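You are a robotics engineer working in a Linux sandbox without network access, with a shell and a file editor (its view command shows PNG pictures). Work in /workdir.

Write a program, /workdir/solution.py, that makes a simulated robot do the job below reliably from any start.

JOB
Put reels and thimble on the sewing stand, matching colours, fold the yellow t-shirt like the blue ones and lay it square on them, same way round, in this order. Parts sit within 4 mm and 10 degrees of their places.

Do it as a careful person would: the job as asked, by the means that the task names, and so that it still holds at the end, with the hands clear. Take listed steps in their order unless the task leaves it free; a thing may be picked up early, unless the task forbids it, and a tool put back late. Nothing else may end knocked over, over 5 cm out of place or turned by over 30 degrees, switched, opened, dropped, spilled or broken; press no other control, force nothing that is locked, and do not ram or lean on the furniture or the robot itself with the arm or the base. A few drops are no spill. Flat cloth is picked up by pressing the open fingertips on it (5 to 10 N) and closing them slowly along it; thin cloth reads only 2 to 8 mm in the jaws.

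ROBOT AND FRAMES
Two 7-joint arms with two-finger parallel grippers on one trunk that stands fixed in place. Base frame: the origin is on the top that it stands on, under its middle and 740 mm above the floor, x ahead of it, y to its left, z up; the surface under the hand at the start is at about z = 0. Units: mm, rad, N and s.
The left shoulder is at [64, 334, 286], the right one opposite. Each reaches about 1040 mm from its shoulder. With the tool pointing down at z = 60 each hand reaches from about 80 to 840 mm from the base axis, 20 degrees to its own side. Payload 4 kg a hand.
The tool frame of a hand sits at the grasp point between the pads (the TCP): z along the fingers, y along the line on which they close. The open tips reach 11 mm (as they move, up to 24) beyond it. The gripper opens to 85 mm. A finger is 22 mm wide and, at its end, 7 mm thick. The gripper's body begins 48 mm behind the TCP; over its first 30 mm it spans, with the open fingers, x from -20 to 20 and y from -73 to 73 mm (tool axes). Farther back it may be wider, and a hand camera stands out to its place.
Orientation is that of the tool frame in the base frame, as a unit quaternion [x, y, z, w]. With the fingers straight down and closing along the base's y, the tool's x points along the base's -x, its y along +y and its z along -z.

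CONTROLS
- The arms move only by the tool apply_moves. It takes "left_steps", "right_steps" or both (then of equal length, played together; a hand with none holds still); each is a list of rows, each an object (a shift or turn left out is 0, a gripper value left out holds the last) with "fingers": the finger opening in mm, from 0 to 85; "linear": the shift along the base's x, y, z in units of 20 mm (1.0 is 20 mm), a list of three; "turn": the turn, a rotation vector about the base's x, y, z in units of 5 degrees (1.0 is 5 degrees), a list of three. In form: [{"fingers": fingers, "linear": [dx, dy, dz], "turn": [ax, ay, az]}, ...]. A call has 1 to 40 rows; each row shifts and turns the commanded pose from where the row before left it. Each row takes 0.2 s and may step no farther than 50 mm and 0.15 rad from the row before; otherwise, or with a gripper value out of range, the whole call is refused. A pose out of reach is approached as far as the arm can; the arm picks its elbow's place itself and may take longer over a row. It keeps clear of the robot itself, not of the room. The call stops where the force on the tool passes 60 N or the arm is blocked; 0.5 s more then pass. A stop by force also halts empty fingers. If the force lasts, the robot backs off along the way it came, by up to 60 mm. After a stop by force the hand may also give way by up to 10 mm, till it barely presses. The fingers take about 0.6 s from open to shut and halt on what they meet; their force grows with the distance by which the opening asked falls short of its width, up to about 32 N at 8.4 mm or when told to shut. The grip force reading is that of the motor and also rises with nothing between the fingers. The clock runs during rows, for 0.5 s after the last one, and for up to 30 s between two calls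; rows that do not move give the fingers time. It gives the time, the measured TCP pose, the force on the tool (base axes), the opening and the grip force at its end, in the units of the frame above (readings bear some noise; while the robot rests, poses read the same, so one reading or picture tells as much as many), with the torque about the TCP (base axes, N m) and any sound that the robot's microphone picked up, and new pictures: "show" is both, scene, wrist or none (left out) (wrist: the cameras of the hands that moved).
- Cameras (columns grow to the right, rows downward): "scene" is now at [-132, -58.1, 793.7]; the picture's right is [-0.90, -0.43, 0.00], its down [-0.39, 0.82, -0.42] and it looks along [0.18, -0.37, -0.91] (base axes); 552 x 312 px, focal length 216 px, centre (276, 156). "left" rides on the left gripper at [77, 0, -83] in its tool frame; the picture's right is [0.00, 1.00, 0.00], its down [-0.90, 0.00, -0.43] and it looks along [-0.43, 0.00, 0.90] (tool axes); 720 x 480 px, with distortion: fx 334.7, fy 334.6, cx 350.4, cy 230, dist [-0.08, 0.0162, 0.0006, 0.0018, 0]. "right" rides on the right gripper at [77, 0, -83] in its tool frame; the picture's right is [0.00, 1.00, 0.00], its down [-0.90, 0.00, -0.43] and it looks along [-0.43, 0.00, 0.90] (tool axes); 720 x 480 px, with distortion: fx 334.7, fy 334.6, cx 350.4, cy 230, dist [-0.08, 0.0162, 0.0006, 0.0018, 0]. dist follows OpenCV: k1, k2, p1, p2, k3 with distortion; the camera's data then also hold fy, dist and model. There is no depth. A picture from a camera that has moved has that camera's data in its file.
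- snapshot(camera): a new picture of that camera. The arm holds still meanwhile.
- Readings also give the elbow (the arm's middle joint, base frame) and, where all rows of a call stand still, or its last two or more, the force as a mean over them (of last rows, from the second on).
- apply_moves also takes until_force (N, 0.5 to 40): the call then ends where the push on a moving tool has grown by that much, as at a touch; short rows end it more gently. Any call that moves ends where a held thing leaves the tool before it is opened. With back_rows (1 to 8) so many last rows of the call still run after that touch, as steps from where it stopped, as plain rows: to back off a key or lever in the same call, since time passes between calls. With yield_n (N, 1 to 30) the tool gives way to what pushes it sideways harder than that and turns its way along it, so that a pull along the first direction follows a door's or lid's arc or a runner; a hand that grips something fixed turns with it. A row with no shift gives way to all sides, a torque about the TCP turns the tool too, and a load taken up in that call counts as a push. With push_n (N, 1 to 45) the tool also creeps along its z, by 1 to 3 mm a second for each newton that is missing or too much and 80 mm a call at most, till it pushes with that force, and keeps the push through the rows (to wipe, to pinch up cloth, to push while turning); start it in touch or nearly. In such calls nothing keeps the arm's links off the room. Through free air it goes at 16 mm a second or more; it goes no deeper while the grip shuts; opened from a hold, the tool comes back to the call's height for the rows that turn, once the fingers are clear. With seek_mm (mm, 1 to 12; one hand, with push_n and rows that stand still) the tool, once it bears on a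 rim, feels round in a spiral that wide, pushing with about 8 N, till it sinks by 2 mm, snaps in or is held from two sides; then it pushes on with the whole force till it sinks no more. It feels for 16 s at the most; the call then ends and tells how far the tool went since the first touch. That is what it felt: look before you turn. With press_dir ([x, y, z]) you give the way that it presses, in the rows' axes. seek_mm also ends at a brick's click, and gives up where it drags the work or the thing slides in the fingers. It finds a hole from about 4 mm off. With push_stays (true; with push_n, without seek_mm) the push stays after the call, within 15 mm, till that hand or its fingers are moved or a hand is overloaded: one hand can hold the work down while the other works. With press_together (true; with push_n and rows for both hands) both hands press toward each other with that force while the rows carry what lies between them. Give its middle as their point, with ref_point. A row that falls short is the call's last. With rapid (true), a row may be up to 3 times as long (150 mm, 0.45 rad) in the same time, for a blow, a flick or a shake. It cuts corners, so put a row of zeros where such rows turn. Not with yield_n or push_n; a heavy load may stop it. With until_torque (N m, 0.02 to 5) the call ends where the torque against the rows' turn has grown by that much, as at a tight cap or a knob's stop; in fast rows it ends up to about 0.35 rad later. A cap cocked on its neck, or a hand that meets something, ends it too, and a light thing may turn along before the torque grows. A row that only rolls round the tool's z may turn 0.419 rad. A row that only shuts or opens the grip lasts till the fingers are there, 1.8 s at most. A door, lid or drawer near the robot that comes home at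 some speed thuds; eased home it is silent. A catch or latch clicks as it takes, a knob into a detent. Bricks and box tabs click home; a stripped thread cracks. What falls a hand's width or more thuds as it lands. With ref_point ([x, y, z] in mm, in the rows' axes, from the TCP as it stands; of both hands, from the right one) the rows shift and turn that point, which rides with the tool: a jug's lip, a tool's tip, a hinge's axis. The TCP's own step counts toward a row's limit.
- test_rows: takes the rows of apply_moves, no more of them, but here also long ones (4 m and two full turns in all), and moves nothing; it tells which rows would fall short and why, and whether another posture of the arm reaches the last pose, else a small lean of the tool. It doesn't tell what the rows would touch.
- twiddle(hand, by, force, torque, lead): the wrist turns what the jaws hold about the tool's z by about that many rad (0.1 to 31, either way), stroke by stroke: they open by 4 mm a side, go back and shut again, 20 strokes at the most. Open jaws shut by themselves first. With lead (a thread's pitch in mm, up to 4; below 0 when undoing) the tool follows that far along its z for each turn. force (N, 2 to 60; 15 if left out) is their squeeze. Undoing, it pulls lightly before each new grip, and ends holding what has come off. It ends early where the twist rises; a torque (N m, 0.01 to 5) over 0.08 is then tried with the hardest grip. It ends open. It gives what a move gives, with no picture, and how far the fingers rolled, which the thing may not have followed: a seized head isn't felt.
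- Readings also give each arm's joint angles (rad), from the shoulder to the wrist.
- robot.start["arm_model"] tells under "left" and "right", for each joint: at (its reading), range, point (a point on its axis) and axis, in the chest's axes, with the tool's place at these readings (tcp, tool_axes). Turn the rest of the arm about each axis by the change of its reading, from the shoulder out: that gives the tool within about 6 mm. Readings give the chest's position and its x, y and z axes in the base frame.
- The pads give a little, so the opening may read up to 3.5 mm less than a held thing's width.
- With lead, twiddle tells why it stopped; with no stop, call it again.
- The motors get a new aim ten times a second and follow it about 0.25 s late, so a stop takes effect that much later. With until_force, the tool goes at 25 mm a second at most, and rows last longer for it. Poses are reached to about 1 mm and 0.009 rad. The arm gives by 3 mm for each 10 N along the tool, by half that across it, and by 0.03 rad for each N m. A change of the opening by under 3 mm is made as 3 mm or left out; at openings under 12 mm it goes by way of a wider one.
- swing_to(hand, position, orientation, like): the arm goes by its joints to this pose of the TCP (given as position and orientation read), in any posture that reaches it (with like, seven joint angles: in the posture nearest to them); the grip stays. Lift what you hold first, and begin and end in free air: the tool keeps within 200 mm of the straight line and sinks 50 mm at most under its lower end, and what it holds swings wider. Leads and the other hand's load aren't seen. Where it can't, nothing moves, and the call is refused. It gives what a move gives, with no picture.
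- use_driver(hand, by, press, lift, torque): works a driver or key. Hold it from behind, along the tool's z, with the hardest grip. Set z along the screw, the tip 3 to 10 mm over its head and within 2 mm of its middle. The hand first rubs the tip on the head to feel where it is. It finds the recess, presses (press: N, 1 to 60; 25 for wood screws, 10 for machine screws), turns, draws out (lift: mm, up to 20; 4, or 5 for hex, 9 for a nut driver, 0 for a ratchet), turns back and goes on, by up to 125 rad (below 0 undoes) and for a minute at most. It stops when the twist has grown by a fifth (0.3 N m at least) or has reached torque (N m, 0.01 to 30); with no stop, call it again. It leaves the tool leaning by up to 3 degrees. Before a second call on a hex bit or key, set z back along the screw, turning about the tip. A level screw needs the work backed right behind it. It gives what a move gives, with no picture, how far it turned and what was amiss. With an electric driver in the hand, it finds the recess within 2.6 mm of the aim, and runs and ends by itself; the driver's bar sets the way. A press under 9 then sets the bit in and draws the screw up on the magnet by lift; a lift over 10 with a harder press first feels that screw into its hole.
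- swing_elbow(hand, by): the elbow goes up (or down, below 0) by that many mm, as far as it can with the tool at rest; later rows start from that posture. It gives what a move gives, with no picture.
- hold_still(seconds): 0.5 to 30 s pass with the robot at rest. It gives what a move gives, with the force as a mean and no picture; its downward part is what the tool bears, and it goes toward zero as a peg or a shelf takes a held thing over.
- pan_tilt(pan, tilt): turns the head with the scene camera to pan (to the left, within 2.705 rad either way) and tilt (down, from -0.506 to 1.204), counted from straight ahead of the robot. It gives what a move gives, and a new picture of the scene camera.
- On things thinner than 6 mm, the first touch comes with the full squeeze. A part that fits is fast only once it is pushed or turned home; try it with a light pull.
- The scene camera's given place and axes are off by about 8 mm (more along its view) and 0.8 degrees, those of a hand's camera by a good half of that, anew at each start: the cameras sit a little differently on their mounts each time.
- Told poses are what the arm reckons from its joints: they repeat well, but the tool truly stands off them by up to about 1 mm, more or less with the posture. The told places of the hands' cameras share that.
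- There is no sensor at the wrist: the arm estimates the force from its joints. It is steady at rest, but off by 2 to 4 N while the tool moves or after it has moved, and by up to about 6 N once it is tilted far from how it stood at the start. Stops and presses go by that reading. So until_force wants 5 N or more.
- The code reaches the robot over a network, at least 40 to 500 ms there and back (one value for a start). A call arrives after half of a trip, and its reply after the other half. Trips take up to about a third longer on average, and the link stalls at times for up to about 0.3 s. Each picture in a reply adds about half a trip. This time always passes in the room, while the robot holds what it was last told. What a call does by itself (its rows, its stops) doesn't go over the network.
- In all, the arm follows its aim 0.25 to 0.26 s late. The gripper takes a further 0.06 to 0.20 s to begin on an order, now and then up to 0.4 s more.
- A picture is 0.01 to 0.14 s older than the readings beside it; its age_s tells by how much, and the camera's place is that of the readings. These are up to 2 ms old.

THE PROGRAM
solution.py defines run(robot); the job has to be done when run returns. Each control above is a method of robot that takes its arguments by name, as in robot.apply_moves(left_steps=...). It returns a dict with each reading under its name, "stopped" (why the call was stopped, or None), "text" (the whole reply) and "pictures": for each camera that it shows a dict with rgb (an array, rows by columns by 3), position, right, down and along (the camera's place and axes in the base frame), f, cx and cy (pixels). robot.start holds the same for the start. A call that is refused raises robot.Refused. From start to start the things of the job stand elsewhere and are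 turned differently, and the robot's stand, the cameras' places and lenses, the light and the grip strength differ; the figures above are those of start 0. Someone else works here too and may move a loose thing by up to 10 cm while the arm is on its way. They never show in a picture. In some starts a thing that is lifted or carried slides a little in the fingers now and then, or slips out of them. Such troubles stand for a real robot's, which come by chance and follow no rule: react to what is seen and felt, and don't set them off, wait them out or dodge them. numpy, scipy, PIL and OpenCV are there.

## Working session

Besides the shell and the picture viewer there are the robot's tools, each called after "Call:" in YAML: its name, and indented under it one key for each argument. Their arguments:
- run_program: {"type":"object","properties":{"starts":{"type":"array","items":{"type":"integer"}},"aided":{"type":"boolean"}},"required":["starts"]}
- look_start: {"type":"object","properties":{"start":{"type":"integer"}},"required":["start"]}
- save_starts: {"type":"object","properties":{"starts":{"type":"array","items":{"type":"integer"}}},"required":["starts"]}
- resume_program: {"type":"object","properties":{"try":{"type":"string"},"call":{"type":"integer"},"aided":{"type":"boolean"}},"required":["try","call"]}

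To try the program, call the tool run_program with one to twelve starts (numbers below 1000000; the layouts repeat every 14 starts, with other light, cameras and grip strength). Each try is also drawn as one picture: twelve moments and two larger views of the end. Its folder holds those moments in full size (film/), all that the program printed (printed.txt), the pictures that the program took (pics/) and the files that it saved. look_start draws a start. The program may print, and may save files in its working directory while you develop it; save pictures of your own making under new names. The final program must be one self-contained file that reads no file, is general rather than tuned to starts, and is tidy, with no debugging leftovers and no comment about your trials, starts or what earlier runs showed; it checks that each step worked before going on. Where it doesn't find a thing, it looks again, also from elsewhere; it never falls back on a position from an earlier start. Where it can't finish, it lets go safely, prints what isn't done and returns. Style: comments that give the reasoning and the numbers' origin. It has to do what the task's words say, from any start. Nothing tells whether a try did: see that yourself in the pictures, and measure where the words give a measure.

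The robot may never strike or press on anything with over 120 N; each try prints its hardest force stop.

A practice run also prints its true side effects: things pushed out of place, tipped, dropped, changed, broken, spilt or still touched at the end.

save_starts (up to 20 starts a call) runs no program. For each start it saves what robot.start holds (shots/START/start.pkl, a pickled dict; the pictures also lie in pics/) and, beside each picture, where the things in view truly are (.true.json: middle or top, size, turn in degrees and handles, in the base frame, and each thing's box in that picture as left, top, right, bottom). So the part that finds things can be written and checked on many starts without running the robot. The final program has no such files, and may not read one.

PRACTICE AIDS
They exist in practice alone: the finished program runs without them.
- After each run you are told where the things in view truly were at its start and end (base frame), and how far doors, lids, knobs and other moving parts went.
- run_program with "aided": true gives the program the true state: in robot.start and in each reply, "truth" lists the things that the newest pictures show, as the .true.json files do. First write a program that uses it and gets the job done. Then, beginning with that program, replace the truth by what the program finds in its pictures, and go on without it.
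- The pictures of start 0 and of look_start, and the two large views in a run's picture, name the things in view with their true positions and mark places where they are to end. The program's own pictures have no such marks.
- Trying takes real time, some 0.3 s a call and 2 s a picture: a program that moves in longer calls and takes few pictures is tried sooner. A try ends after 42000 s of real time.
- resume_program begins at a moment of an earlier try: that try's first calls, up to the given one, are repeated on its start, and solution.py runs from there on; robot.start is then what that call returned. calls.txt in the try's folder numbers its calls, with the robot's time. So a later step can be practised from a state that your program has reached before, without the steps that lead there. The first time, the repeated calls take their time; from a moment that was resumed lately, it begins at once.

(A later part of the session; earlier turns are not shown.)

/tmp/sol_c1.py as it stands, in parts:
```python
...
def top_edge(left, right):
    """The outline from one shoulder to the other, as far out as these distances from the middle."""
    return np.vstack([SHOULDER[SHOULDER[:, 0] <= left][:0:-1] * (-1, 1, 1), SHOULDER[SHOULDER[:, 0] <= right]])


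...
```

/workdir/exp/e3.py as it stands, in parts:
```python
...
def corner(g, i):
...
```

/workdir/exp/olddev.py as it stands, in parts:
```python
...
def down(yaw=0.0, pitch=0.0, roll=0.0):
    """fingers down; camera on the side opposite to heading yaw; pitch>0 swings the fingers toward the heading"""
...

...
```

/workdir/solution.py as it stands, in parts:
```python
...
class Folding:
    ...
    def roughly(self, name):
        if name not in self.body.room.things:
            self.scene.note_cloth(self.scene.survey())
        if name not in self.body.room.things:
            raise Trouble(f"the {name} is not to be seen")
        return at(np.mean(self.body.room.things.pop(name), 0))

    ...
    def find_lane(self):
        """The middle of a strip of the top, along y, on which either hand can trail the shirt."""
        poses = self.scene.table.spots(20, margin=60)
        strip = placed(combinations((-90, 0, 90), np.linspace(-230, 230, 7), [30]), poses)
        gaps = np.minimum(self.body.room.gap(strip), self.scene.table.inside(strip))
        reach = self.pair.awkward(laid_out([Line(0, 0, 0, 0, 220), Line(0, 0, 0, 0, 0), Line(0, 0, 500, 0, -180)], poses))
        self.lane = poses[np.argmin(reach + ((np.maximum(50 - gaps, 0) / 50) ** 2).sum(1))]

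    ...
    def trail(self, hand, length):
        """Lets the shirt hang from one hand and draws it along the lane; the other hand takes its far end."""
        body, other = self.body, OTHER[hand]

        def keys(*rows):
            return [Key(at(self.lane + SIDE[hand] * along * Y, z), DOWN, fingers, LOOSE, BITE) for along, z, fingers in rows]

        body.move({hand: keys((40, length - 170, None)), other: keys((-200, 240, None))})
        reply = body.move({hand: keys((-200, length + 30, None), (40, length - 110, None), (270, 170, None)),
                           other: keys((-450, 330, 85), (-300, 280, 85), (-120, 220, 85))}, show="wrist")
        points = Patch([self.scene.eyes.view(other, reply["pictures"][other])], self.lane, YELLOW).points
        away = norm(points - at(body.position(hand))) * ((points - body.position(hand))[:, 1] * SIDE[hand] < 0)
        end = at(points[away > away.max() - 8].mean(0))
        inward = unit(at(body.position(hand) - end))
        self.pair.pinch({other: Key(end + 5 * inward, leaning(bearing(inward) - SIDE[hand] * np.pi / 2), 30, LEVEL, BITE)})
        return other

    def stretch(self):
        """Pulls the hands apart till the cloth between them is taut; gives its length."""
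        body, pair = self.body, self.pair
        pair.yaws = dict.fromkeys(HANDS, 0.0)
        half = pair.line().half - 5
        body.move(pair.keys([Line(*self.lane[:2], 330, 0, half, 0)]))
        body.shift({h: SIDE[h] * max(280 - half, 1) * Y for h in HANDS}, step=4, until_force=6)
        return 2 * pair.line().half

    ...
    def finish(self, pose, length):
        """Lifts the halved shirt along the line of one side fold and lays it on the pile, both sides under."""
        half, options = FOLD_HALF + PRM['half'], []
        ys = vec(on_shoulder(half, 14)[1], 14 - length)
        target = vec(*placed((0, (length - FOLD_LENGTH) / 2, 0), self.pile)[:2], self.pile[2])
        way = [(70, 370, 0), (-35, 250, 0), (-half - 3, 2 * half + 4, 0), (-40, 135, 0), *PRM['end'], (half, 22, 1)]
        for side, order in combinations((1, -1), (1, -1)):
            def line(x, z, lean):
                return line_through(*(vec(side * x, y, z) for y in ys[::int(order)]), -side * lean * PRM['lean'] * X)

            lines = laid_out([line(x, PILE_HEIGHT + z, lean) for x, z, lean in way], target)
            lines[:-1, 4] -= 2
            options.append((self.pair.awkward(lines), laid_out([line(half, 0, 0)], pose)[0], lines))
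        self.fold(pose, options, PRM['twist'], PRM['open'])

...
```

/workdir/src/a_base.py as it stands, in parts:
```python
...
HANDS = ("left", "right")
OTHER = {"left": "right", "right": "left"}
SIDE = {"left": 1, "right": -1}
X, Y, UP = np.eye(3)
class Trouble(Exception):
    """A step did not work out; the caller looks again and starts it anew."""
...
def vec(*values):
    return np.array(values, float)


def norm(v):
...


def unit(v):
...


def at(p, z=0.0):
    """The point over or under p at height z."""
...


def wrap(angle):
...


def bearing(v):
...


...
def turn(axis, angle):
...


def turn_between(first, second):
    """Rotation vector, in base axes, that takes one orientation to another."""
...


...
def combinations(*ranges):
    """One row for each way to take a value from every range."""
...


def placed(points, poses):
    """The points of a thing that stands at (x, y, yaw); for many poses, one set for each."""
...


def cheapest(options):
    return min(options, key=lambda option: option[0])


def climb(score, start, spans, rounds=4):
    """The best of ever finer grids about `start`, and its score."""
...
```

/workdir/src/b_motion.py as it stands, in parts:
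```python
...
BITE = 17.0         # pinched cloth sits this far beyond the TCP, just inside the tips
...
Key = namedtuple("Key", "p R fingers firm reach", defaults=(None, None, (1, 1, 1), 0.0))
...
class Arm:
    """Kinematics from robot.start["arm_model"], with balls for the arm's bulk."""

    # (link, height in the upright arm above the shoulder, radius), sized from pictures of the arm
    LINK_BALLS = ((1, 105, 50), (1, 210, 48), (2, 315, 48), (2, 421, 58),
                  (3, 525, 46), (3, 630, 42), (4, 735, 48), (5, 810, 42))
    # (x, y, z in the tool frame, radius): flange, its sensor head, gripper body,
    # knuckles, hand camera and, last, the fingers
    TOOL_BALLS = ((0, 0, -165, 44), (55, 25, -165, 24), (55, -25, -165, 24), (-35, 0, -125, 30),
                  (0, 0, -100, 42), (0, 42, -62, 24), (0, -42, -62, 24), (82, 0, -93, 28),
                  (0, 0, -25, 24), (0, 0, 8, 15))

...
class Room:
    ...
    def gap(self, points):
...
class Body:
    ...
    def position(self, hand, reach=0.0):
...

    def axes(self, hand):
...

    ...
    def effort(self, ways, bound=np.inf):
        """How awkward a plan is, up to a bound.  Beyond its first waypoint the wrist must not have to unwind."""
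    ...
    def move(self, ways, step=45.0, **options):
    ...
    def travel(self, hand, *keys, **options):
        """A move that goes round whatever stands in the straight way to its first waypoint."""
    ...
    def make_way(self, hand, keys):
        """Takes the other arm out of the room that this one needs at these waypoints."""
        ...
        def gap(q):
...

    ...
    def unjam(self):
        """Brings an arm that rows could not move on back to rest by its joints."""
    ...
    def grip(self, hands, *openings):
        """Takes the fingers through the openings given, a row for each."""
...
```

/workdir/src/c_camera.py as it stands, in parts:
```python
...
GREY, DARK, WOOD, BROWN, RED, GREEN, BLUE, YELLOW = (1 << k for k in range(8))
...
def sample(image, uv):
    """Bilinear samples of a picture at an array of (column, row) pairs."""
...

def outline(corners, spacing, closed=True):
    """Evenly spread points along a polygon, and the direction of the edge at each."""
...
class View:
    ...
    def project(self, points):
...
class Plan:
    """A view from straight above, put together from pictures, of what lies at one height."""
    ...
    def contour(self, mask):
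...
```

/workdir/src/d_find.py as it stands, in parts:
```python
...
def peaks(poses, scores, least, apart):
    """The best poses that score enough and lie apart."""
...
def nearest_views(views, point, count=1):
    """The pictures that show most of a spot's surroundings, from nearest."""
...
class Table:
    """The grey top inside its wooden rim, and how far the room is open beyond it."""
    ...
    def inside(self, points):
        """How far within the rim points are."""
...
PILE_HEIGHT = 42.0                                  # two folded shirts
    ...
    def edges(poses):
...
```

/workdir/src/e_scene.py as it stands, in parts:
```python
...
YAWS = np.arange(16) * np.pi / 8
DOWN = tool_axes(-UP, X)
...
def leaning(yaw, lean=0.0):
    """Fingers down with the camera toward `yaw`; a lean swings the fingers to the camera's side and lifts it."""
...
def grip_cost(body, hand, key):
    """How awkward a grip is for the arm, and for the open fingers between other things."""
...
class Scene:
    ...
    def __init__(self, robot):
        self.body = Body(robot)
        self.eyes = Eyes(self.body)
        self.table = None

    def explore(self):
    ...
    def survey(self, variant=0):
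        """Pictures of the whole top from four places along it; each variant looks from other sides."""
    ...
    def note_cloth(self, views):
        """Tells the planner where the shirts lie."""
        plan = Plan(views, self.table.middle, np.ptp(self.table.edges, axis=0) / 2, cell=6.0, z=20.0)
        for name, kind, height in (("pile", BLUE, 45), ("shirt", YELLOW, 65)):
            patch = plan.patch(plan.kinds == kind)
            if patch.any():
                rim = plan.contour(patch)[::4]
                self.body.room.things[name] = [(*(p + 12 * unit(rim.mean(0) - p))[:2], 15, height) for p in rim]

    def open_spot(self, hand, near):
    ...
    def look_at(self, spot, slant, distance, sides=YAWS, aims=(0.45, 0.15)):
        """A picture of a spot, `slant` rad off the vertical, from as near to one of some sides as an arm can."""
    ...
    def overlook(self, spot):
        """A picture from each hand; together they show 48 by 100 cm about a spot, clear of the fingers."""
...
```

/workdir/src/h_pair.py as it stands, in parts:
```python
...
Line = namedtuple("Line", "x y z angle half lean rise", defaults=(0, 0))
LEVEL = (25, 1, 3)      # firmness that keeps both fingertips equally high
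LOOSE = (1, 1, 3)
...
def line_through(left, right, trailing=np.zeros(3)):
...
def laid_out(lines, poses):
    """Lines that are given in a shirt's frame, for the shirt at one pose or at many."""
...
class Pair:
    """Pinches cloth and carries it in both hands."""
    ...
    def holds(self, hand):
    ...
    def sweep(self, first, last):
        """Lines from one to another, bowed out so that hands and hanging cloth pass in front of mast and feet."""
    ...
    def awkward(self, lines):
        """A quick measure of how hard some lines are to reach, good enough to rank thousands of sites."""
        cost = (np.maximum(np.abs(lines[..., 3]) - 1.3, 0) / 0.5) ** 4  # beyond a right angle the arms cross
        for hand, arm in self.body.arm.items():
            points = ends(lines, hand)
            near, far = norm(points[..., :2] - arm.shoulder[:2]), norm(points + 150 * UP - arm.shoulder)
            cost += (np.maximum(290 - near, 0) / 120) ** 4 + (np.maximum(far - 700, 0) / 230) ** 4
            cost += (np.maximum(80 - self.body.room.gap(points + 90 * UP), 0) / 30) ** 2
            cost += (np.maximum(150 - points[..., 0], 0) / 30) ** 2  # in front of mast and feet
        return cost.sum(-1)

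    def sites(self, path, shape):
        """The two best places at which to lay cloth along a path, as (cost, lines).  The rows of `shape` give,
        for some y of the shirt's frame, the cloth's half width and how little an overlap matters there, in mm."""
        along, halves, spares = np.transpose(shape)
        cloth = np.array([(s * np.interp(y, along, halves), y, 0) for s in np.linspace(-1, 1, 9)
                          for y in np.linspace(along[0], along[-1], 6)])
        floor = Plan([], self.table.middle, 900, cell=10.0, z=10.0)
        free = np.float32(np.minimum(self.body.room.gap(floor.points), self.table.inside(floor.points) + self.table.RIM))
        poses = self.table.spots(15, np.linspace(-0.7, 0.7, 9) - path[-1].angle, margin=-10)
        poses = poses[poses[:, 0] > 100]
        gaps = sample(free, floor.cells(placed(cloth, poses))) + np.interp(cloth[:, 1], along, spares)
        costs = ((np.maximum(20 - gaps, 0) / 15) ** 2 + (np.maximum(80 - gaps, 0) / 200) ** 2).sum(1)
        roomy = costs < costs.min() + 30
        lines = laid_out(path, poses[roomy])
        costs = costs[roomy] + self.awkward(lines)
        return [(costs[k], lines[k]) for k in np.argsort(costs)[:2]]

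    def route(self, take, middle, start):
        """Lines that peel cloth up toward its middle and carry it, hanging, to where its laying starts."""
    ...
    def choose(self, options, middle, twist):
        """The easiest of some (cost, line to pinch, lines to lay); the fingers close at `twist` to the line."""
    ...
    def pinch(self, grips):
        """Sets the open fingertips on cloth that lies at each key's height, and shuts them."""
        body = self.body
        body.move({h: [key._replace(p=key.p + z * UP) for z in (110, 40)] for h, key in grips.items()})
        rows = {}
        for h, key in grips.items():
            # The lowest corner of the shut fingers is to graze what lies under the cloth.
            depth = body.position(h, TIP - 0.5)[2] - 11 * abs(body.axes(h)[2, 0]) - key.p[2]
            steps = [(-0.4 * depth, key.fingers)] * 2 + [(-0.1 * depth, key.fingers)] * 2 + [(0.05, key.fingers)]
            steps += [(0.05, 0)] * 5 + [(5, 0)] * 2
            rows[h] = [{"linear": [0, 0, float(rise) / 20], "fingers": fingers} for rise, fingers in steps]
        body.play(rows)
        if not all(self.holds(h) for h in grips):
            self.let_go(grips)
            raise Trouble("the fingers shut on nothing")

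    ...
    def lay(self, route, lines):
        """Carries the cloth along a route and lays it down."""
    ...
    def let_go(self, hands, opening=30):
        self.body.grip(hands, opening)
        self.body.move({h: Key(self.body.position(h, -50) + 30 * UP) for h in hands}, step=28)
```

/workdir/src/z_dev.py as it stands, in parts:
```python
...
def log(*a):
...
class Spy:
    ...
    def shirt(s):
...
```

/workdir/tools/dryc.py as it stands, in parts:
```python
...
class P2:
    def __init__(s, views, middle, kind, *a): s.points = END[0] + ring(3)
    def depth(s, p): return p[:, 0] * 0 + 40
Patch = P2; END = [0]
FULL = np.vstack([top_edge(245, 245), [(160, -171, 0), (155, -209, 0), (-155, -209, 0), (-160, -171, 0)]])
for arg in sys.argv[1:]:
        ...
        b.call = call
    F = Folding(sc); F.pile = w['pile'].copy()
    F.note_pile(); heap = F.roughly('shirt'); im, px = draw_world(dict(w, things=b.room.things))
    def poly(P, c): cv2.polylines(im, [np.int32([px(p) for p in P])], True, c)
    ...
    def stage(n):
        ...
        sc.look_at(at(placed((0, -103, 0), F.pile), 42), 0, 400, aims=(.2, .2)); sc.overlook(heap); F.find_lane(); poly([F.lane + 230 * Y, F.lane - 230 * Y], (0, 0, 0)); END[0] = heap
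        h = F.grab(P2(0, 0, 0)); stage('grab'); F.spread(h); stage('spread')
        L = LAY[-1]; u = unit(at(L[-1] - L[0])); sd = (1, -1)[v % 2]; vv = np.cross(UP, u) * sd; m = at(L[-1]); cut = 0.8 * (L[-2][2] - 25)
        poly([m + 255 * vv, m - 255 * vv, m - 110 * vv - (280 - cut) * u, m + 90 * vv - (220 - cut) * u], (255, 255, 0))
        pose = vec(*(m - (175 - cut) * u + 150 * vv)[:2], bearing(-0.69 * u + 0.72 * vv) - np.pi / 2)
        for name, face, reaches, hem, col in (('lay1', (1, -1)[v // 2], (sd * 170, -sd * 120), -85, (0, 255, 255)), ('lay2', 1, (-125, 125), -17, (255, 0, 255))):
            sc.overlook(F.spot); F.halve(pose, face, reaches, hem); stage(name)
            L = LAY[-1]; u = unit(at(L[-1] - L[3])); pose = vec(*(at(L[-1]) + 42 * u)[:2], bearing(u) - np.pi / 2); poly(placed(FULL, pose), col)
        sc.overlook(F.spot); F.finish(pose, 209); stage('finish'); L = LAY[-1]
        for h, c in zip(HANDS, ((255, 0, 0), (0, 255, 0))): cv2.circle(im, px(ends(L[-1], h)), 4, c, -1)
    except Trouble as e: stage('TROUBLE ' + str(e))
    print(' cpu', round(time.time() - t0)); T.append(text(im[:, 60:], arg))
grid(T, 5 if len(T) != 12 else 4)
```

View /workdir/pics/m.png

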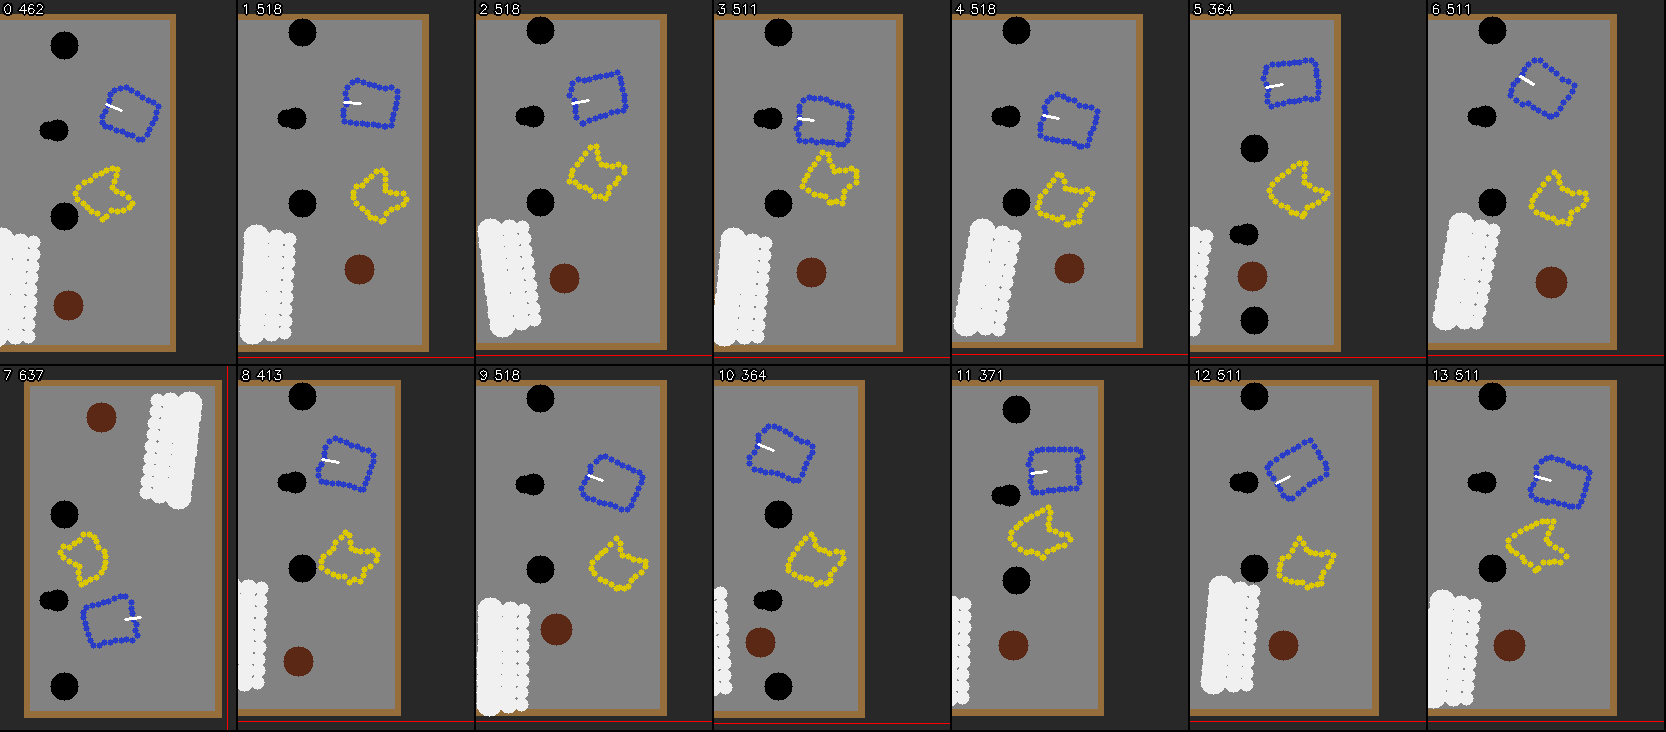

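```bash
cd /workdir
cat > src/g_outline.py <<'EOF'


# ---------------------------------------------------------------- seeing the shirts

# A shirt's frame has its origin at the back of the neck, x across and y toward the collar.
# All sizes are measured in pictures.  Outlines run clockwise.
SHIRT_LENGTH, SHIRT_HALF = 405.0, 158.0     # from the neck to the hem, and to the side
FOLD_LENGTH, FOLD_HALF = 201.0, 89.0        # the same for a folded blue shirt
HEM_PART = 194.0                            # folded under here, the hem ends just short of the shoulders


def mirrored(*half):
    """An outline from the points on its side of positive x."""
    half = np.array([at(p) for p in half])
    return np.vstack([half[::-1] * (-1, 1, 1), half])


COLLAR = mirrored((0.5, 1), (30, 4), (52, 11), (62, 2), (FOLD_HALF, -10))
FOLDED = np.vstack([COLLAR, -mirrored((FOLD_HALF, FOLD_LENGTH), (FOLD_HALF, 25))])
SKIRT = -mirrored((SHIRT_HALF, 0), (SHIRT_HALF, -HEM_PART))     # counted from the middle of the hem


class Patch:
    """The largest piece of cloth of one colour, as it looks from above."""

    def __init__(self, views, middle, kind, z=4.0, brink=np.inf):
        self.views, self.plan = views, Plan(views, middle, 400, z=z, brink=brink)
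        mask = self.plan.patch(self.plan.kinds & kind > 0)
        if mask.sum() * self.plan.cell ** 2 < 4000:
            raise Trouble("a shirt is not to be seen")
        cells = np.where(mask, ndimage.distance_transform_edt(mask) - 0.5, 0.5 - ndimage.distance_transform_edt(~mask))
        self.depths = np.float32(cells * self.plan.cell)
        self.rim = self.plan.contour(mask)
        self.middle = (self.rim.min(0) + self.rim.max(0)) / 2

    def depth(self, points):
        """How far inside the outline points are."""
        return sample(self.depths, self.plan.cells(points))

    def inner(self, depth):
        return self.plan.points[self.depths > depth]

    def fit(self, corners, poses, slack):
        """Which share of an edge lies within about `slack` mm of the outline, and runs along it."""
        points, along = outline(corners, 7, closed=False)
        inner, outer = (self.depth(placed(points + d * np.cross(along, UP), poses)) for d in (3, -3))
        return (np.exp(-((inner + outer) / 2 / slack) ** 2) * np.clip((inner - outer) / 6, 0, 1) ** 2).mean(-1)

    def match(self, score, slack):
        """The frame, with its origin on the outline, that scores best, and its score."""
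        poses = np.array([(*p[:2], yaw) for p in self.rim[::len(self.rim) // 300 + 1] for yaw in np.arange(0, 6.28, 0.08)])
        seeds = peaks(poses, score(poses, 1.8 * slack), -1, 25)[:6]
        return max((climb(lambda trials: score(trials, slack), seed, (7, 7, 0.08)) for seed in seeds), key=lambda fit: fit[1])

    def collar(self):
        """The shirt's frame, and the face that shows there: 1 is the front, -1 the back, 0 no collar."""
        def score(poses, slack):
            # The collar's ends stand out like two horns, which chance edges lack.
            horns = (self.depth(placed(mirrored((51, 5)), poses)).min(-1)
                     - self.depth(placed(mirrored((15, 5), (69, 5)), poses)).max(-1))
            return self.fit(COLLAR, poses, slack) + 0.05 * np.clip(horns, -2, 6)

        pose, value = self.match(score, 4)
        log('   COLLAR', pose * (1, 1, 57.3), round(value, 2), round(self.neckline(pose), 3))
        if value > 0.7 and self.neckline(pose) > 0.02:
            return pose, 1
        return pose, -int(value > 0.88)  # without the neckline to bear it out, the outline has to fit closely

    def neckline(self, pose):
        """How dark the best U-shaped line under the neck is: 0.03 and more on the front, 0.01 at most on the back."""
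        points = placed(np.dstack([*np.meshgrid(np.arange(-90, 91), np.arange(20, -91, -1)), np.full((111, 181), self.plan.z)]), pose)
        view, = nearest_views(self.views, points.mean((0, 1)))
        light = cv2.GaussianBlur(sample(view.colour, view.project(points))[..., 2], (0, 0), 1.0)
        shift, sag, skew, half, power = combinations(np.arange(-6, 7, 1.5), np.arange(42, 68, 1.5), np.arange(-12, 13, 3),
                                                     (57, 61, 65), (2.2, 2.7, 3.3)).T[..., None]
        t = np.linspace(-0.88, 0.88, 45)
        curves = np.stack([90 + shift + t * half + skew * (1 - t * t), 20 + sag * (1 - np.abs(t) ** power)], -1)
        across = unit(np.gradient(curves, axis=1))[..., ::-1] * (-4, 4)
        valley = np.minimum(sample(light, curves + across), sample(light, curves - across)) - sample(light, curves)
        return np.clip(valley, -0.06, 0.06).mean(1).max()

    def cuffs(self, pose):
        """Points just inside the upper corners of the sleeves, first on the side of negative x."""
        points = self.inner(8)
        x, y, _ = seen_from(points, pose).T
        return [at(points[np.argmax(side * x + 0.35 * y - 1000 * (y < -190))]) for side in (-1, 1)]

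    def waist(self):
        """If the shirt's body lies flat: the frame of its hem, and points to pinch at both ends of the cross fold."""
        def score(poses, slack):
            return np.min([self.fit(SKIRT[k:k + 2], poses, slack) for k in range(3)], 0)

        pose, value = self.match(score, 7)
        log('   HEM', pose * (1, 1, 57.3), round(value, 2), len(self.inner(0)) * 4)
        if value < 0.5 or self.depth(placed(combinations((-135, 0, 135), (25, 120, 215), [0]), pose)).min() < 0:
            return None
        spots = []
        for side in (-1, 1):
            hem, edge = self.depth(placed([[(side * 130, 12, 0)] * 5, [(side * 140, y, 0) for y in range(150, 200, 10)]], pose))
            spots.append((side * (140 + np.median(edge) - 13), 12 - hem[0] + HEM_PART, 0))
        return pose, np.array(spots)

    def halved(self, pose):
        """If the hem lies folded under, with a straight fold: the frame set square to that fold, and the length."""
        x, y, _ = seen_from(self.rim, pose).T
        fold = (np.abs(x) < 125) & (y < -130)
        if fold.sum() < 100:
            return None
        slope, offset = np.polyfit(x[fold], y[fold], 1)
        log('   HALVED', round(-offset), round(slope, 3), round(np.abs(y - slope * x - offset)[fold].max(), 1))
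        if np.abs(y - slope * x - offset)[fold].max() > 10 or abs(slope) > 0.15 or abs(offset + SHIRT_LENGTH - HEM_PART) > 17:
            return None
        return pose + (0, 0, slope), -offset
EOF
python3 - <<'EOF'
def sub(f, a, b):
    s = open(f).read(); assert s.count(a) == 1, (f, a, s.count(a)); open(f, 'w').write(s.replace(a, b))
sub('src/a_base.py', '''def cheapest(options):''', '''def seen_from(points, pose):
    """The reverse of placed: points in the frame of a thing that stands at (x, y, yaw)."""
    return (points - at(pose)) @ turn(UP, pose[2])


def cheapest(options):''')
sub('src/h_pair.py', '''            cost += (np.maximum(150 - points[..., 0], 0) / 30) ** 2''', '''            cost += (np.maximum(35 - self.body.room.gap(points), 0) / 10) ** 2
            cost += (np.maximum(150 - points[..., 0], 0) / 30) ** 2''')
sub('src/h_pair.py', '''    def sites(self, path, shape):
        """The two best places at which to lay cloth along a path, as (cost, lines).  The rows of `shape` give,
        for some y of the shirt's frame, the cloth's half width and how little an overlap matters there, in mm."""
''', '''    def sites(self, path, shape, droop=0.0):
        """The two best places at which to lay cloth along a path, as (cost, lines).  The rows of `shape` give,
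        for some y of the path's frame, the cloth's half width and how little an overlap matters there, in mm.
        Of an overhang at the front edge, the share `droop` is forgiven."""
''')
sub('src/h_pair.py', '''        gaps = sample(free, floor.cells(placed(cloth, poses))) + np.interp(cloth[:, 1], along, spares)
''', '''        points = placed(cloth, poses)
        points[..., 0] -= droop * np.maximum(points[..., 0] - self.table.edges[1, 0], 0)
        gaps = sample(free, floor.cells(points)) + np.interp(cloth[:, 1], along, spares)
''')
sub('src/h_pair.py', '''        self.body.move({h: Key(self.body.position(h, -50) + 30 * UP) for h in hands}, step=28)
''', '''        self.body.shift({h: 30 * UP - 50 * self.body.axes(h)[:, 2] for h in hands}, step=28)
''')
EOF
cat > src/i_shirt.py <<'EOF'


# ---------------------------------------------------------------- folding

PRM = dict(lean=0.4, twist=np.pi / 2, open=36, half=0, end=[(20, 78, 0.5), (60, 52, 1)], mid=30, drag=0, slack=1)


class Folding:
    """Spreads the yellow shirt, folds its hem under, and folds its sides under while laying it on the pile.

    Every stage is a pinch with both hands, a lift and a lay; what comes next is decided anew from pictures.
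    """

    def __init__(self, scene):
        self.scene, self.body, self.pair = scene, scene.body, Pair(scene)
        self.brink = scene.table.edges[1, 0] + Table.RIM - 5   # where cloth begins to bend over the front edge
        self.spot, self.pile, self.lane = None, None, None

    # ---- looking

    def roughly(self, name):
        if name not in self.body.room.things:
            self.scene.note_cloth(self.scene.survey())
        if name not in self.body.room.things:
            raise Trouble(f"the {name} is not to be seen")
        return at(np.mean(self.body.room.things.pop(name), 0))

    def view_pile(self, spot, kind, z):
        return Patch([self.scene.look_at(at(spot, z), 0.0, 400, aims=(0.2, 0.2))], spot, kind, z)

    def find_pile(self):
        spot = self.roughly("pile")
        for _ in range(2):
            patch = self.view_pile(spot, BLUE, PILE_HEIGHT - 4)
            pose, score = patch.match(lambda poses, slack: patch.fit(FOLDED, poses, slack), 4)
            log('   PILE', pose * (1, 1, 57.3), round(score, 2))
            if score > 0.45 and norm(at(patch.middle - spot)) < 50:
                return self.note_pile(pose)
            spot = patch.middle
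        raise Trouble("the pile's outline is not clear")

    def note_pile(self, pose):
        self.pile, spots = pose, placed(combinations((-62, 0, 62), (-25, -78, -132, -185), [0]), pose)
        self.body.room.things["pile"] = [(x, y, 38, PILE_HEIGHT + 3) for x, y, _ in spots]

    def look(self):
        for _ in range(3):
            spot, self.spot = self.roughly("shirt") if self.spot is None else self.spot, None
            patch = Patch(self.scene.overlook(spot), spot, YELLOW, brink=self.brink)
            self.spot = patch.middle
            if norm(patch.middle - spot) < 70:
                break
        hanging = patch.rim[patch.rim[:, 0] > self.brink + 8]
        if len(hanging) > 40:
            outside = self.scene.look_at(vec(self.brink + Plan.BEND, hanging[:, 1].mean(), -40), 0.85, 330, [0])
            patch = Patch(patch.views + [outside], spot, YELLOW, brink=self.brink)
        return patch

    # ---- spreading

    def find_lane(self):
        """The middle of a strip of the top, along y, on which either hand can trail the shirt."""
        poses = self.scene.table.spots(20, margin=60)
        strip = placed(combinations((-90, 0, 90), np.linspace(-230, 230, 7), [30]), poses)
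        gaps = np.minimum(self.body.room.gap(strip), self.scene.table.inside(strip))
        reach = self.pair.awkward(laid_out([Line(0, 0, 0, 0, 220), Line(0, 0, 0, 0, 0), Line(0, 0, 500, 0, -180)], poses))
        self.lane = poses[np.argmin(reach + ((np.maximum(50 - gaps, 0) / 50) ** 2).sum(1))]

    def approach(self, spots, opening):
        """Brings a hand over the easiest of some (hand, spot); gives that hand and its grip."""
        body = self.body
        options = [(grip_cost(body, h, key) + 0.02 * norm(turn_between(body.axes(h), key.R)), h, key) for h, spot in spots
                   for key in [Key(spot, leaning(yaw), opening, LEVEL, BITE) for yaw in YAWS[::4]]]
        _, hand, key = cheapest(options)
        body.make_way(hand, [key])
        body.travel(hand, key._replace(p=at(key.p, 160)))
        return hand, key

    def grab(self, patch):
        """Takes the shirt anywhere, feeling for it, and from there by a corner."""
        body, spots = self.body, patch.inner(0)[::7]
        room = np.minimum(patch.depth(spots), 30) + 0.3 * np.minimum(body.room.gap(spots), 130)
        spot = spots[np.argmax(room - 0.02 * norm(spots - self.lane) + np.minimum(self.scene.table.inside(spots), 0))]
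        hand, key = self.approach([(h, at(spot, 50 if body.room.gap(spot) > 0 else 115)) for h in HANDS], 45)
        body.move({hand: key})
        body.shift({hand: -min(key.p[2], 75) * UP}, step=5, until_force=12)
        body.grip([hand], 0)
        if not self.pair.holds(hand):
            raise Trouble("the fingers shut on nothing")
        return self.trail(hand, 330)

    def trail(self, hand, length):
        """Lets the shirt hang from one hand and draws it along the lane; the other hand takes its far end."""
        body, other = self.body, OTHER[hand]

        def keys(*rows):
            return [Key(at(self.lane + SIDE[hand] * along * Y, z), DOWN, fingers, LOOSE, BITE) for along, z, fingers in rows]

        self.spot = self.lane
        body.move({hand: keys((40, length - 170, None)), other: keys((-200, 240, None))})
        reply = body.move({hand: keys((-200, length + 30, None), (40, length - 110, None), (270, 170, None)),
                           other: keys((-450, 330, 85), (-300, 280, 85), (-120, 220, 85))}, show="wrist")
        points = Patch([self.scene.eyes.view(other, reply["pictures"][other])], self.lane, YELLOW).inner(0)
        away = norm(points - at(body.position(hand))) * ((points - body.position(hand))[:, 1] * SIDE[hand] < 0)
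        end = at(points[away > away.max() - 8].mean(0))
        inward = unit(at(body.position(hand) - end))
        self.pair.pinch({other: Key(end + 5 * inward, leaning(bearing(inward) - SIDE[hand] * np.pi / 2), 30, LEVEL, BITE)})
        return other

    def aloft(self, half):
        return Line(*self.lane[:2], 330, 0, half)

    def stretch(self):
        """Pulls the hands apart till the cloth between them is taut; gives its length."""
        self.body.shift({h: SIDE[h] * max(280 - self.pair.line().half, 1) * Y for h in HANDS}, step=4, until_force=6)
        log('   LENGTH', round(2 * self.pair.line().half))
        return 2 * self.pair.line().half

    def spread(self, hand):
        """Goes from corner to lowest corner till the hands span the shirt, and lays it down.

        A span of 485 mm or more is its diagonal, which shows collar and sleeves, or runs from cuff to cuff.
        """
        self.pair.yaws = dict.fromkeys(HANDS, 0.0)
        for _ in range(3):
            hand = self.trail(hand, 500)
            self.body.move(self.pair.keys([self.aloft(self.pair.line().half - 5)]))
            if self.stretch() > 485:
                break
        self.draw_in(cuffs=False)

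    def draw_in(self, cuffs):
        """Lays the stretched shirt down toward the robot."""
        pair, options = self.pair, []
        # Where the top is narrow, a hem may hang over its edge; collar and sleeves must not, so the rest is heaped.
        for height in (25,) if cuffs else (25, 65, 105):
            path = [Line(0, y, z, -np.pi / 2, pair.line().half - 12) for y, z in ((-390, 360), (-270, 230), (0, height), (0, 24))]
            sites = (pair.sites(path, [(-335, 160, 0), (-120, 160, 0), (-60, 215, 10), (10, 250, 10)], 0.9) if cuffs
                     else pair.sites(path, [(height - 310, 140, 15), (-60, 240, 10), (10, 250, 10)]))
            options += [(cost + height / 20, lines) for cost, lines in sites]
        lines = cheapest((cost + self.body.effort(pair.keys(lines)), lines) for cost, lines in options)[1]
        log('   SITE', [round(o[0], 1) for o in options], lines[-2])
        self.spot = at(0.38 * lines[0] + 0.62 * lines[-1])
        pair.lay(pair.sweep(pair.line(), lines[0]), lines)

    def flatten(self, cuffs, middle):
        """Hung from its cuffs and drawn in, the shirt lies flat; front up, if its right cuff is in the right hand."""
        pair = self.pair
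        take = line_through(*(cuffs[h] for h in HANDS))
        reachable = [(h, cuffs[h]) for h in HANDS if self.scene.table.inside(cuffs[h]) > -10 and self.body.room.gap(cuffs[h]) > 22]
        log('   CUFFS', vec(*take), round(take.angle, 2), len(reachable))
        if len(reachable) == 2 and abs(take.angle) < 1.7 and take.half > 170:
            take, lines = pair.choose([(0, vec(*take), np.array([self.aloft(take.half - 5)]))], middle, 0)
            pair.take(take, 30)
            self.body.move(pair.keys(pair.route(take, middle, lines[0])))
            return self.draw_in(cuffs=True) if self.stretch() > 400 else self.spread("left")
        if not reachable:
            raise Trouble("neither cuff lies free")
        # The arms would have to cross.  Hung from one cuff, though, the shirt offers the other hand its other side.
        hand, key = self.approach(reachable, 30)
        pair.pinch({hand: key})
        self.spread(hand)

    # ---- folding

    def halve(self, pose, spots):
        """Lifts the flat shirt across its middle and lays it down with the hem half under the collar half."""
        length, options = SHIRT_LENGTH - HEM_PART, []
        shape = [(-12, 160, 0), (60, 215, 10), (180, 175, 0), (length + 12, 100, 0)]
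        for order in (1, -1):
            take = line_through(*spots[::order])
            path = [Line(0, y, z, order * np.pi / 2 + np.pi * 0 - np.pi * (order + 1) * 0, take.half - PRM['slack'])
                    for y, z in ((length + 65 + PRM['drag'], length + 40), (length - 15, length - 45), (0, 22))]
            path = [line._replace(angle=-order * np.pi / 2) for line in path]
            options += [(cost, laid_out([take], pose)[0], lines) for cost, lines in self.pair.sites(path, shape)]
        self.fold(placed((0, HEM_PART, 0), pose), options, np.pi / 2, PRM['mid'])

    def finish(self, pose, length):
        """Lifts the halved shirt along the line of one side fold and lays it on the pile, both sides under."""
        half, options = FOLD_HALF + PRM['half'], []
        ys = vec(-27, 14 - length)
        target = vec(*placed((0, (length - FOLD_LENGTH) / 2, 0), self.pile)[:2], self.pile[2])
        way = [(70, 370, 0), (-35, 250, 0), (-half - 3, 2 * half + 4, 0), (-40, 135, 0), *PRM['end'], (half, 22, 1)]
        for side, order in combinations((1, -1), (1, -1)):
            def line(x, z, lean):
                return line_through(*(vec(side * x, y, z) for y in ys[::int(order)]), -side * lean * PRM['lean'] * X)

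            lines = laid_out([line(x, PILE_HEIGHT + z, lean) for x, z, lean in way], target)
            lines[:-1, 4] -= 2
            options.append((self.pair.awkward(lines), laid_out([line(half, 0, 0)], pose)[0], lines))
        self.fold(placed((0, -110, 0), pose), options, PRM['twist'], PRM['open'])

    def fold(self, middle, options, twist, opening):
        take, lines = self.pair.choose(options, middle, twist)
        self.pair.take(take, opening)
        self.spot = at(0.4 * lines[0] + 0.6 * lines[-1])
        self.pair.lay(self.pair.route(take, middle, lines[0]), lines)

    # ---- the whole

    def neat(self):
        """Whether the shirt lies on the pile as asked."""
        patch = self.view_pile(placed((0, -FOLD_LENGTH / 2, 0), self.pile), YELLOW, PILE_HEIGHT + 18)
        self.spot, (pose, face) = patch.middle, patch.collar()
        rim = seen_from(patch.rim, self.pile)
        log('   NEAT', seen_from(at(pose), self.pile), round(wrap(pose[2] - self.pile[2]), 2), face, rim.min(0), rim.max(0))
        return True

    def advance(self, afresh):
        """Takes the shirt one stage on from how it lies; tells whether it is done."""
        if self.pile is None:
            self.find_pile()
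            self.find_lane()
        patch = self.look()
        pose, face = (None, 0) if afresh else patch.collar()
        if face > 0 and (halved := patch.halved(pose)):
            self.find_pile()
            self.finish(*halved)
            return self.neat()
        if face >= 0 and not afresh and (waist := patch.waist()):
            self.halve(*waist)
        elif face:
            self.flatten(dict(zip(HANDS, patch.cuffs(pose)[::-face])), patch.middle)
        else:
            self.spread(self.grab(patch))
        return False

    def put_down(self):
        """Lowers whatever the hands hold onto the lane, and lets go."""
        body = self.body
        holding = [h for h in HANDS if self.pair.holds(h) and body.position(h)[2] > 80]
        with suppress(Trouble):
            if holding:
                self.spot = self.lane
                body.move({h: [Key(at(self.lane + SIDE[h] * 120 * Y, z), DOWN, None, LOOSE) for z in (300, 70 if h in holding else 300)]
                           for h in HANDS})
        with suppress(Trouble):
            self.pair.let_go(HANDS)

    def run(self):
        """Tells whether the shirt ends folded on the pile."""
        mishaps = 0
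        for _ in range(30):
            try:
                self.body.unjam()
                if self.advance(afresh=mishaps > 1):
                    return True
                mishaps = 0
            except Trouble as trouble:
                log('   TROUBLE', trouble)
                mishaps += 1
                self.put_down()
        return False
EOF
```

```text
(no output)
```

```bash
cd /workdir
python3 - <<'EOF'
def sub(f, a, b):
    s = open(f).read(); assert s.count(a) == 1, (f, a, s.count(a)); open(f, 'w').write(s.replace(a, b))
f='src/i_shirt.py'
sub(f, '''            path = [Line(0, y, z, order * np.pi / 2 + np.pi * 0 - np.pi * (order + 1) * 0, take.half - PRM['slack'])
''', '''            path = [Line(0, y, z, order * np.pi / 2, take.half - PRM['slack'])
''')
sub(f, '''            path = [line._replace(angle=-order * np.pi / 2) for line in path]
''', '')
sub(f, '''        self.spot, self.pile, self.lane = None, None, None
''', '''        self.spots, self.pile, self.lane = scene.cloth, None, None
''')
sub(f, '''        if name not in self.body.room.things:
            self.scene.note_cloth(self.scene.survey())
        if name not in self.body.room.things:
            raise Trouble(f"the {name} is not to be seen")
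        return at(np.mean(self.body.room.things.pop(name), 0))
''', '''        """Where the pile or the shirt is thought to be.  The note is used up: if it was wrong, the top is searched."""
        if name not in self.spots:
            self.scene.note_cloth(self.scene.survey())
        self.body.room.things.pop("shirt", None)
        if name not in self.spots:
            raise Trouble(f"the {name} is not to be seen")
        return at(self.spots.pop(name))
''')
sub(f, '''        self.pile, spots = pose, placed(combinations((-62, 0, 62), (-25, -78, -132, -185), [0]), pose)
''', '''        spots = placed(combinations((-62, 0, 62), (-25, -78, -132, -185), [0]), pose)
        self.pile, self.spots["pile"] = pose, spots.mean(0)
''')
sub(f, '''            spot, self.spot = self.roughly("shirt") if self.spot is None else self.spot, None
''', '''            spot = self.roughly("shirt")
''')
s = open(f).read().replace('self.spot =', 'self.spots["shirt"] =').replace('self.spot, (pose, face)', 'self.spots["shirt"], (pose, face)'); open(f, 'w').write(s)
sub('src/e_scene.py', '''        self.table = None
''', '''        self.table, self.cloth = None, {}
''')
sub('src/e_scene.py', '''                rim = plan.contour(patch)[::4]
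''', '''                rim = plan.contour(patch)[::4]
                self.cloth[name] = rim.mean(0)
''')
EOF
grep -n "self.spot\b" src/*.py; ls runs | sed 's/_start.*//' | uniq -c | tr '\n' ' '; python3 tools/ends.py 018 9 16 13 2 3
```

```text
      1 003       1 004       4 005       8 006       4 007       6 008      12 009      12 010      12 011       8 012      12 013       8 014      12 015       1 016       1 017      12 018 
```

View /workdir/pics/m.png

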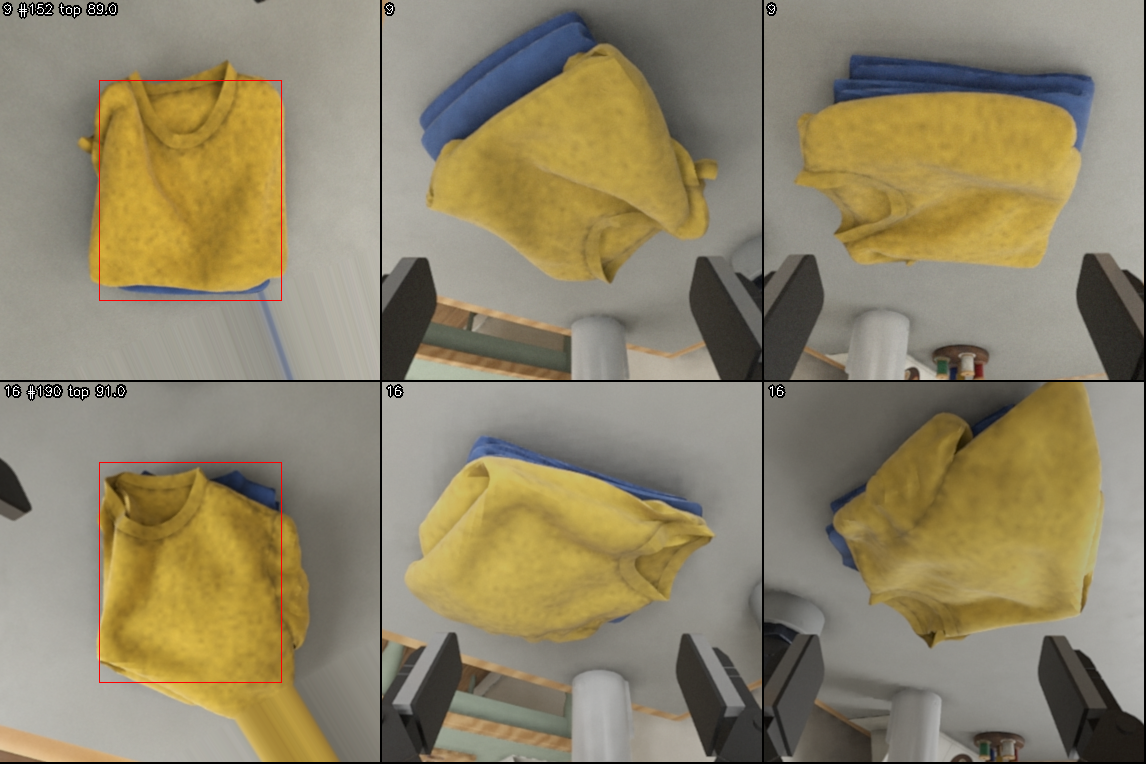

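```bash
cd /workdir
python3 - <<'EOF'
s = open('tools/dryc.py').read()
s = s.replace('''    def depth(s, p): return p[:, 0] * 0 + 40
''', '''    def depth(s, p): return p[:, 0] * 0 + 40
    def inner(s, d): return s.points
''').replace("F = Folding(sc); F.pile = w['pile'].copy()\n    F.note_pile();", "sc.cloth = {'shirt': np.mean(w['things']['shirt'], 0)}; F = Folding(sc)\n    F.note_pile(w['pile'].copy());")
a = s.index("        h = F.grab("); b = s.index("        for h, c in zip(HANDS, ((255")
s = s[:a] + '''        h = F.grab(P2(0, 0, 0)); stage('grab'); F.spread(h); stage('spread')
        L = LAY[-1]; u = unit(at(L[-1] - L[0])); sd = (1, -1)[v % 2]; vv = np.cross(UP, u) * sd; m = at(L[-1]); cut = 0.8 * (L[-2][2] - 25)
        poly([m + 255 * vv, m - 255 * vv, m - 110 * vv - (280 - cut) * u, m + 90 * vv - (220 - cut) * u], (255, 255, 0))
        tips = sorted([m + 235 * vv, m - 130 * vv - (270 - cut) * u], key=lambda p: -p[1])
        sc.overlook(F.spots['shirt']); F.flatten(dict(zip(HANDS, tips[::(1, -1)[v // 2]])), m - 120 * u); stage('flatten')
        L = LAY[-1]; u = unit(at(L[-1] - L[0])); hem = vec(*(at(L[-1]) - 325 * u)[:2], bearing(u) - np.pi / 2); poly(placed(np.vstack([SKIRT, [(-158, 260, 0), (-245, 325, 0), (245, 325, 0), (158, 260, 0)]]), hem), (0, 255, 255))
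        sc.overlook(F.spots['shirt'])
        if hem[0] > F.brink: sc.look_at(vec(F.brink + 20, hem[1], -40), 0.85, 330, [0]); stage('out')
        F.halve(hem, np.array([(-145, 194, 0), (145, 194, 0)], float)); stage('halve')
        L = LAY[-1]; u = unit(at(L[0] - L[-1])); pose = vec(*(at(L[-1]) + 211 * u)[:2], bearing(u) - np.pi / 2); poly(placed(FULL, pose), (255, 0, 255))
        sc.overlook(F.spots['shirt']); sc.look_at(at(placed((0, -103, 0), F.pile), 42), 0, 400, aims=(.2, .2)); F.finish(pose, 209); stage('finish'); L = LAY[-1]
''' + s[b:]
s = s.replace("FULL = np.vstack([top_edge(245, 245), [", "FULL = np.vstack([mirrored((52, 11), (150, -39), (245, -99), (205, -165)), [")
open('tools/dryc.py', 'w').write(s)
EOF
(time python3 tools/dryc.py 0:0 1:1 2:0 3:1 4:0 5:1 6:0 7:1 8:0 9:1 10:0 11:1 12:0 13:1) 2>&1 | tail -30
```

```text
0:0  grab 25;  spread 58;  flatten 88;  out 95;  halve 117;  finish 155  SHORT right row 2 6mm 0.01rad q=[0.96, 1.27, 0.13, 0.2, 0.01, 2.04, -1.24]; cpu 10
1:1  grab 26;  spread 51;  flatten 78;  halve 98;  finish 131; cpu 9
2:0  grab 25;  spread 54  ROOM -8 l3@83,18,567  ROOM -8 l3@83,17,566  ROOM -7 l3@80,29,579;  flatten 80  ROOM -18 l3@73,15,565  ROOM -18 l3@73,15,564  ROOM -17 l3@70,27,577;  out 87;  halve 105;  finish 146; cpu 10
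3:1  grab 30;  spread 56  ROOM -22 l3@61,36,587  ROOM -22 l3@61,36,587  ROOM -15 l3@59,50,600;  flatten 83  ROOM -4 l4@76,-2,597  ROOM -36 l3@50,25,576  ROOM -38 l3@53,10,559  ROOM -37 l3@49,27,578  ROOM -10 l3@71,42,593  ROOM -10 l3@71,42,593  ROOM -4 l3@68,57,606;  out 91;  halve 110;  finish 156; cpu 12
4:0  grab 30;  spread 56  ROOM -34 l3@52,26,578  ROOM -34 l3@52,26,578  ROOM -29 l3@49,40,591;  flatten 81  ROOM -32 l3@54,27,578  ROOM -32 l3@54,27,578  ROOM -27 l3@51,40,591;  out 88;  halve 105;  finish 148; cpu 14
5:1  grab 28;  spread 55;  flatten 101;  out 108;  halve 129;  finish 175  ARMS -0 1/15  ARMS -15 1/6; cpu 17
6:0  grab 26;  spread 52;  flatten 89;  halve 112;  finish 148; cpu 16
7:1  grab 30;  spread 57;  flatten 85;  halve 105;  finish 154; cpu 15
8:0  grab 25;  spread 52;  flatten 80;  out 88;  halve 109  ARMS -8 6/1;  finish 161; cpu 14
9:1  grab 30;  spread 57  ARMS -8 13/3;  flatten 84;  halve 104;  finish 138; cpu 14
10:0  grab 34;  spread 62;  flatten 99;  out 106;  halve 124;  finish 176  JUMP 0.7  ROOM -3 r3@83,34,495; cpu 15
11:1  grab 29;  spread 58  ROOM -1 l3@83,39,589  ROOM -1 l3@83,39,589;  flatten 98  ROOM -7 l3@79,31,581  ROOM -9 l3@82,16,566  ROOM -1 l3@84,34,584  ROOM -16 l3@67,36,587  ROOM -16 l3@67,36,587  ROOM -11 l3@64,50,600;  out 106;  halve 127  ARMS -9 6/1;  finish 175; cpu 14
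12:0  grab 25;  spread 53;  flatten 81;  out 88;  halve 105;  finish 143; cpu 14
13:1  grab 29;  spread 56;  flatten 84;  halve 102;  finish 148; cpu 15

real	3m8.151s
user	3m3.450s
sys	0m4.488s
```

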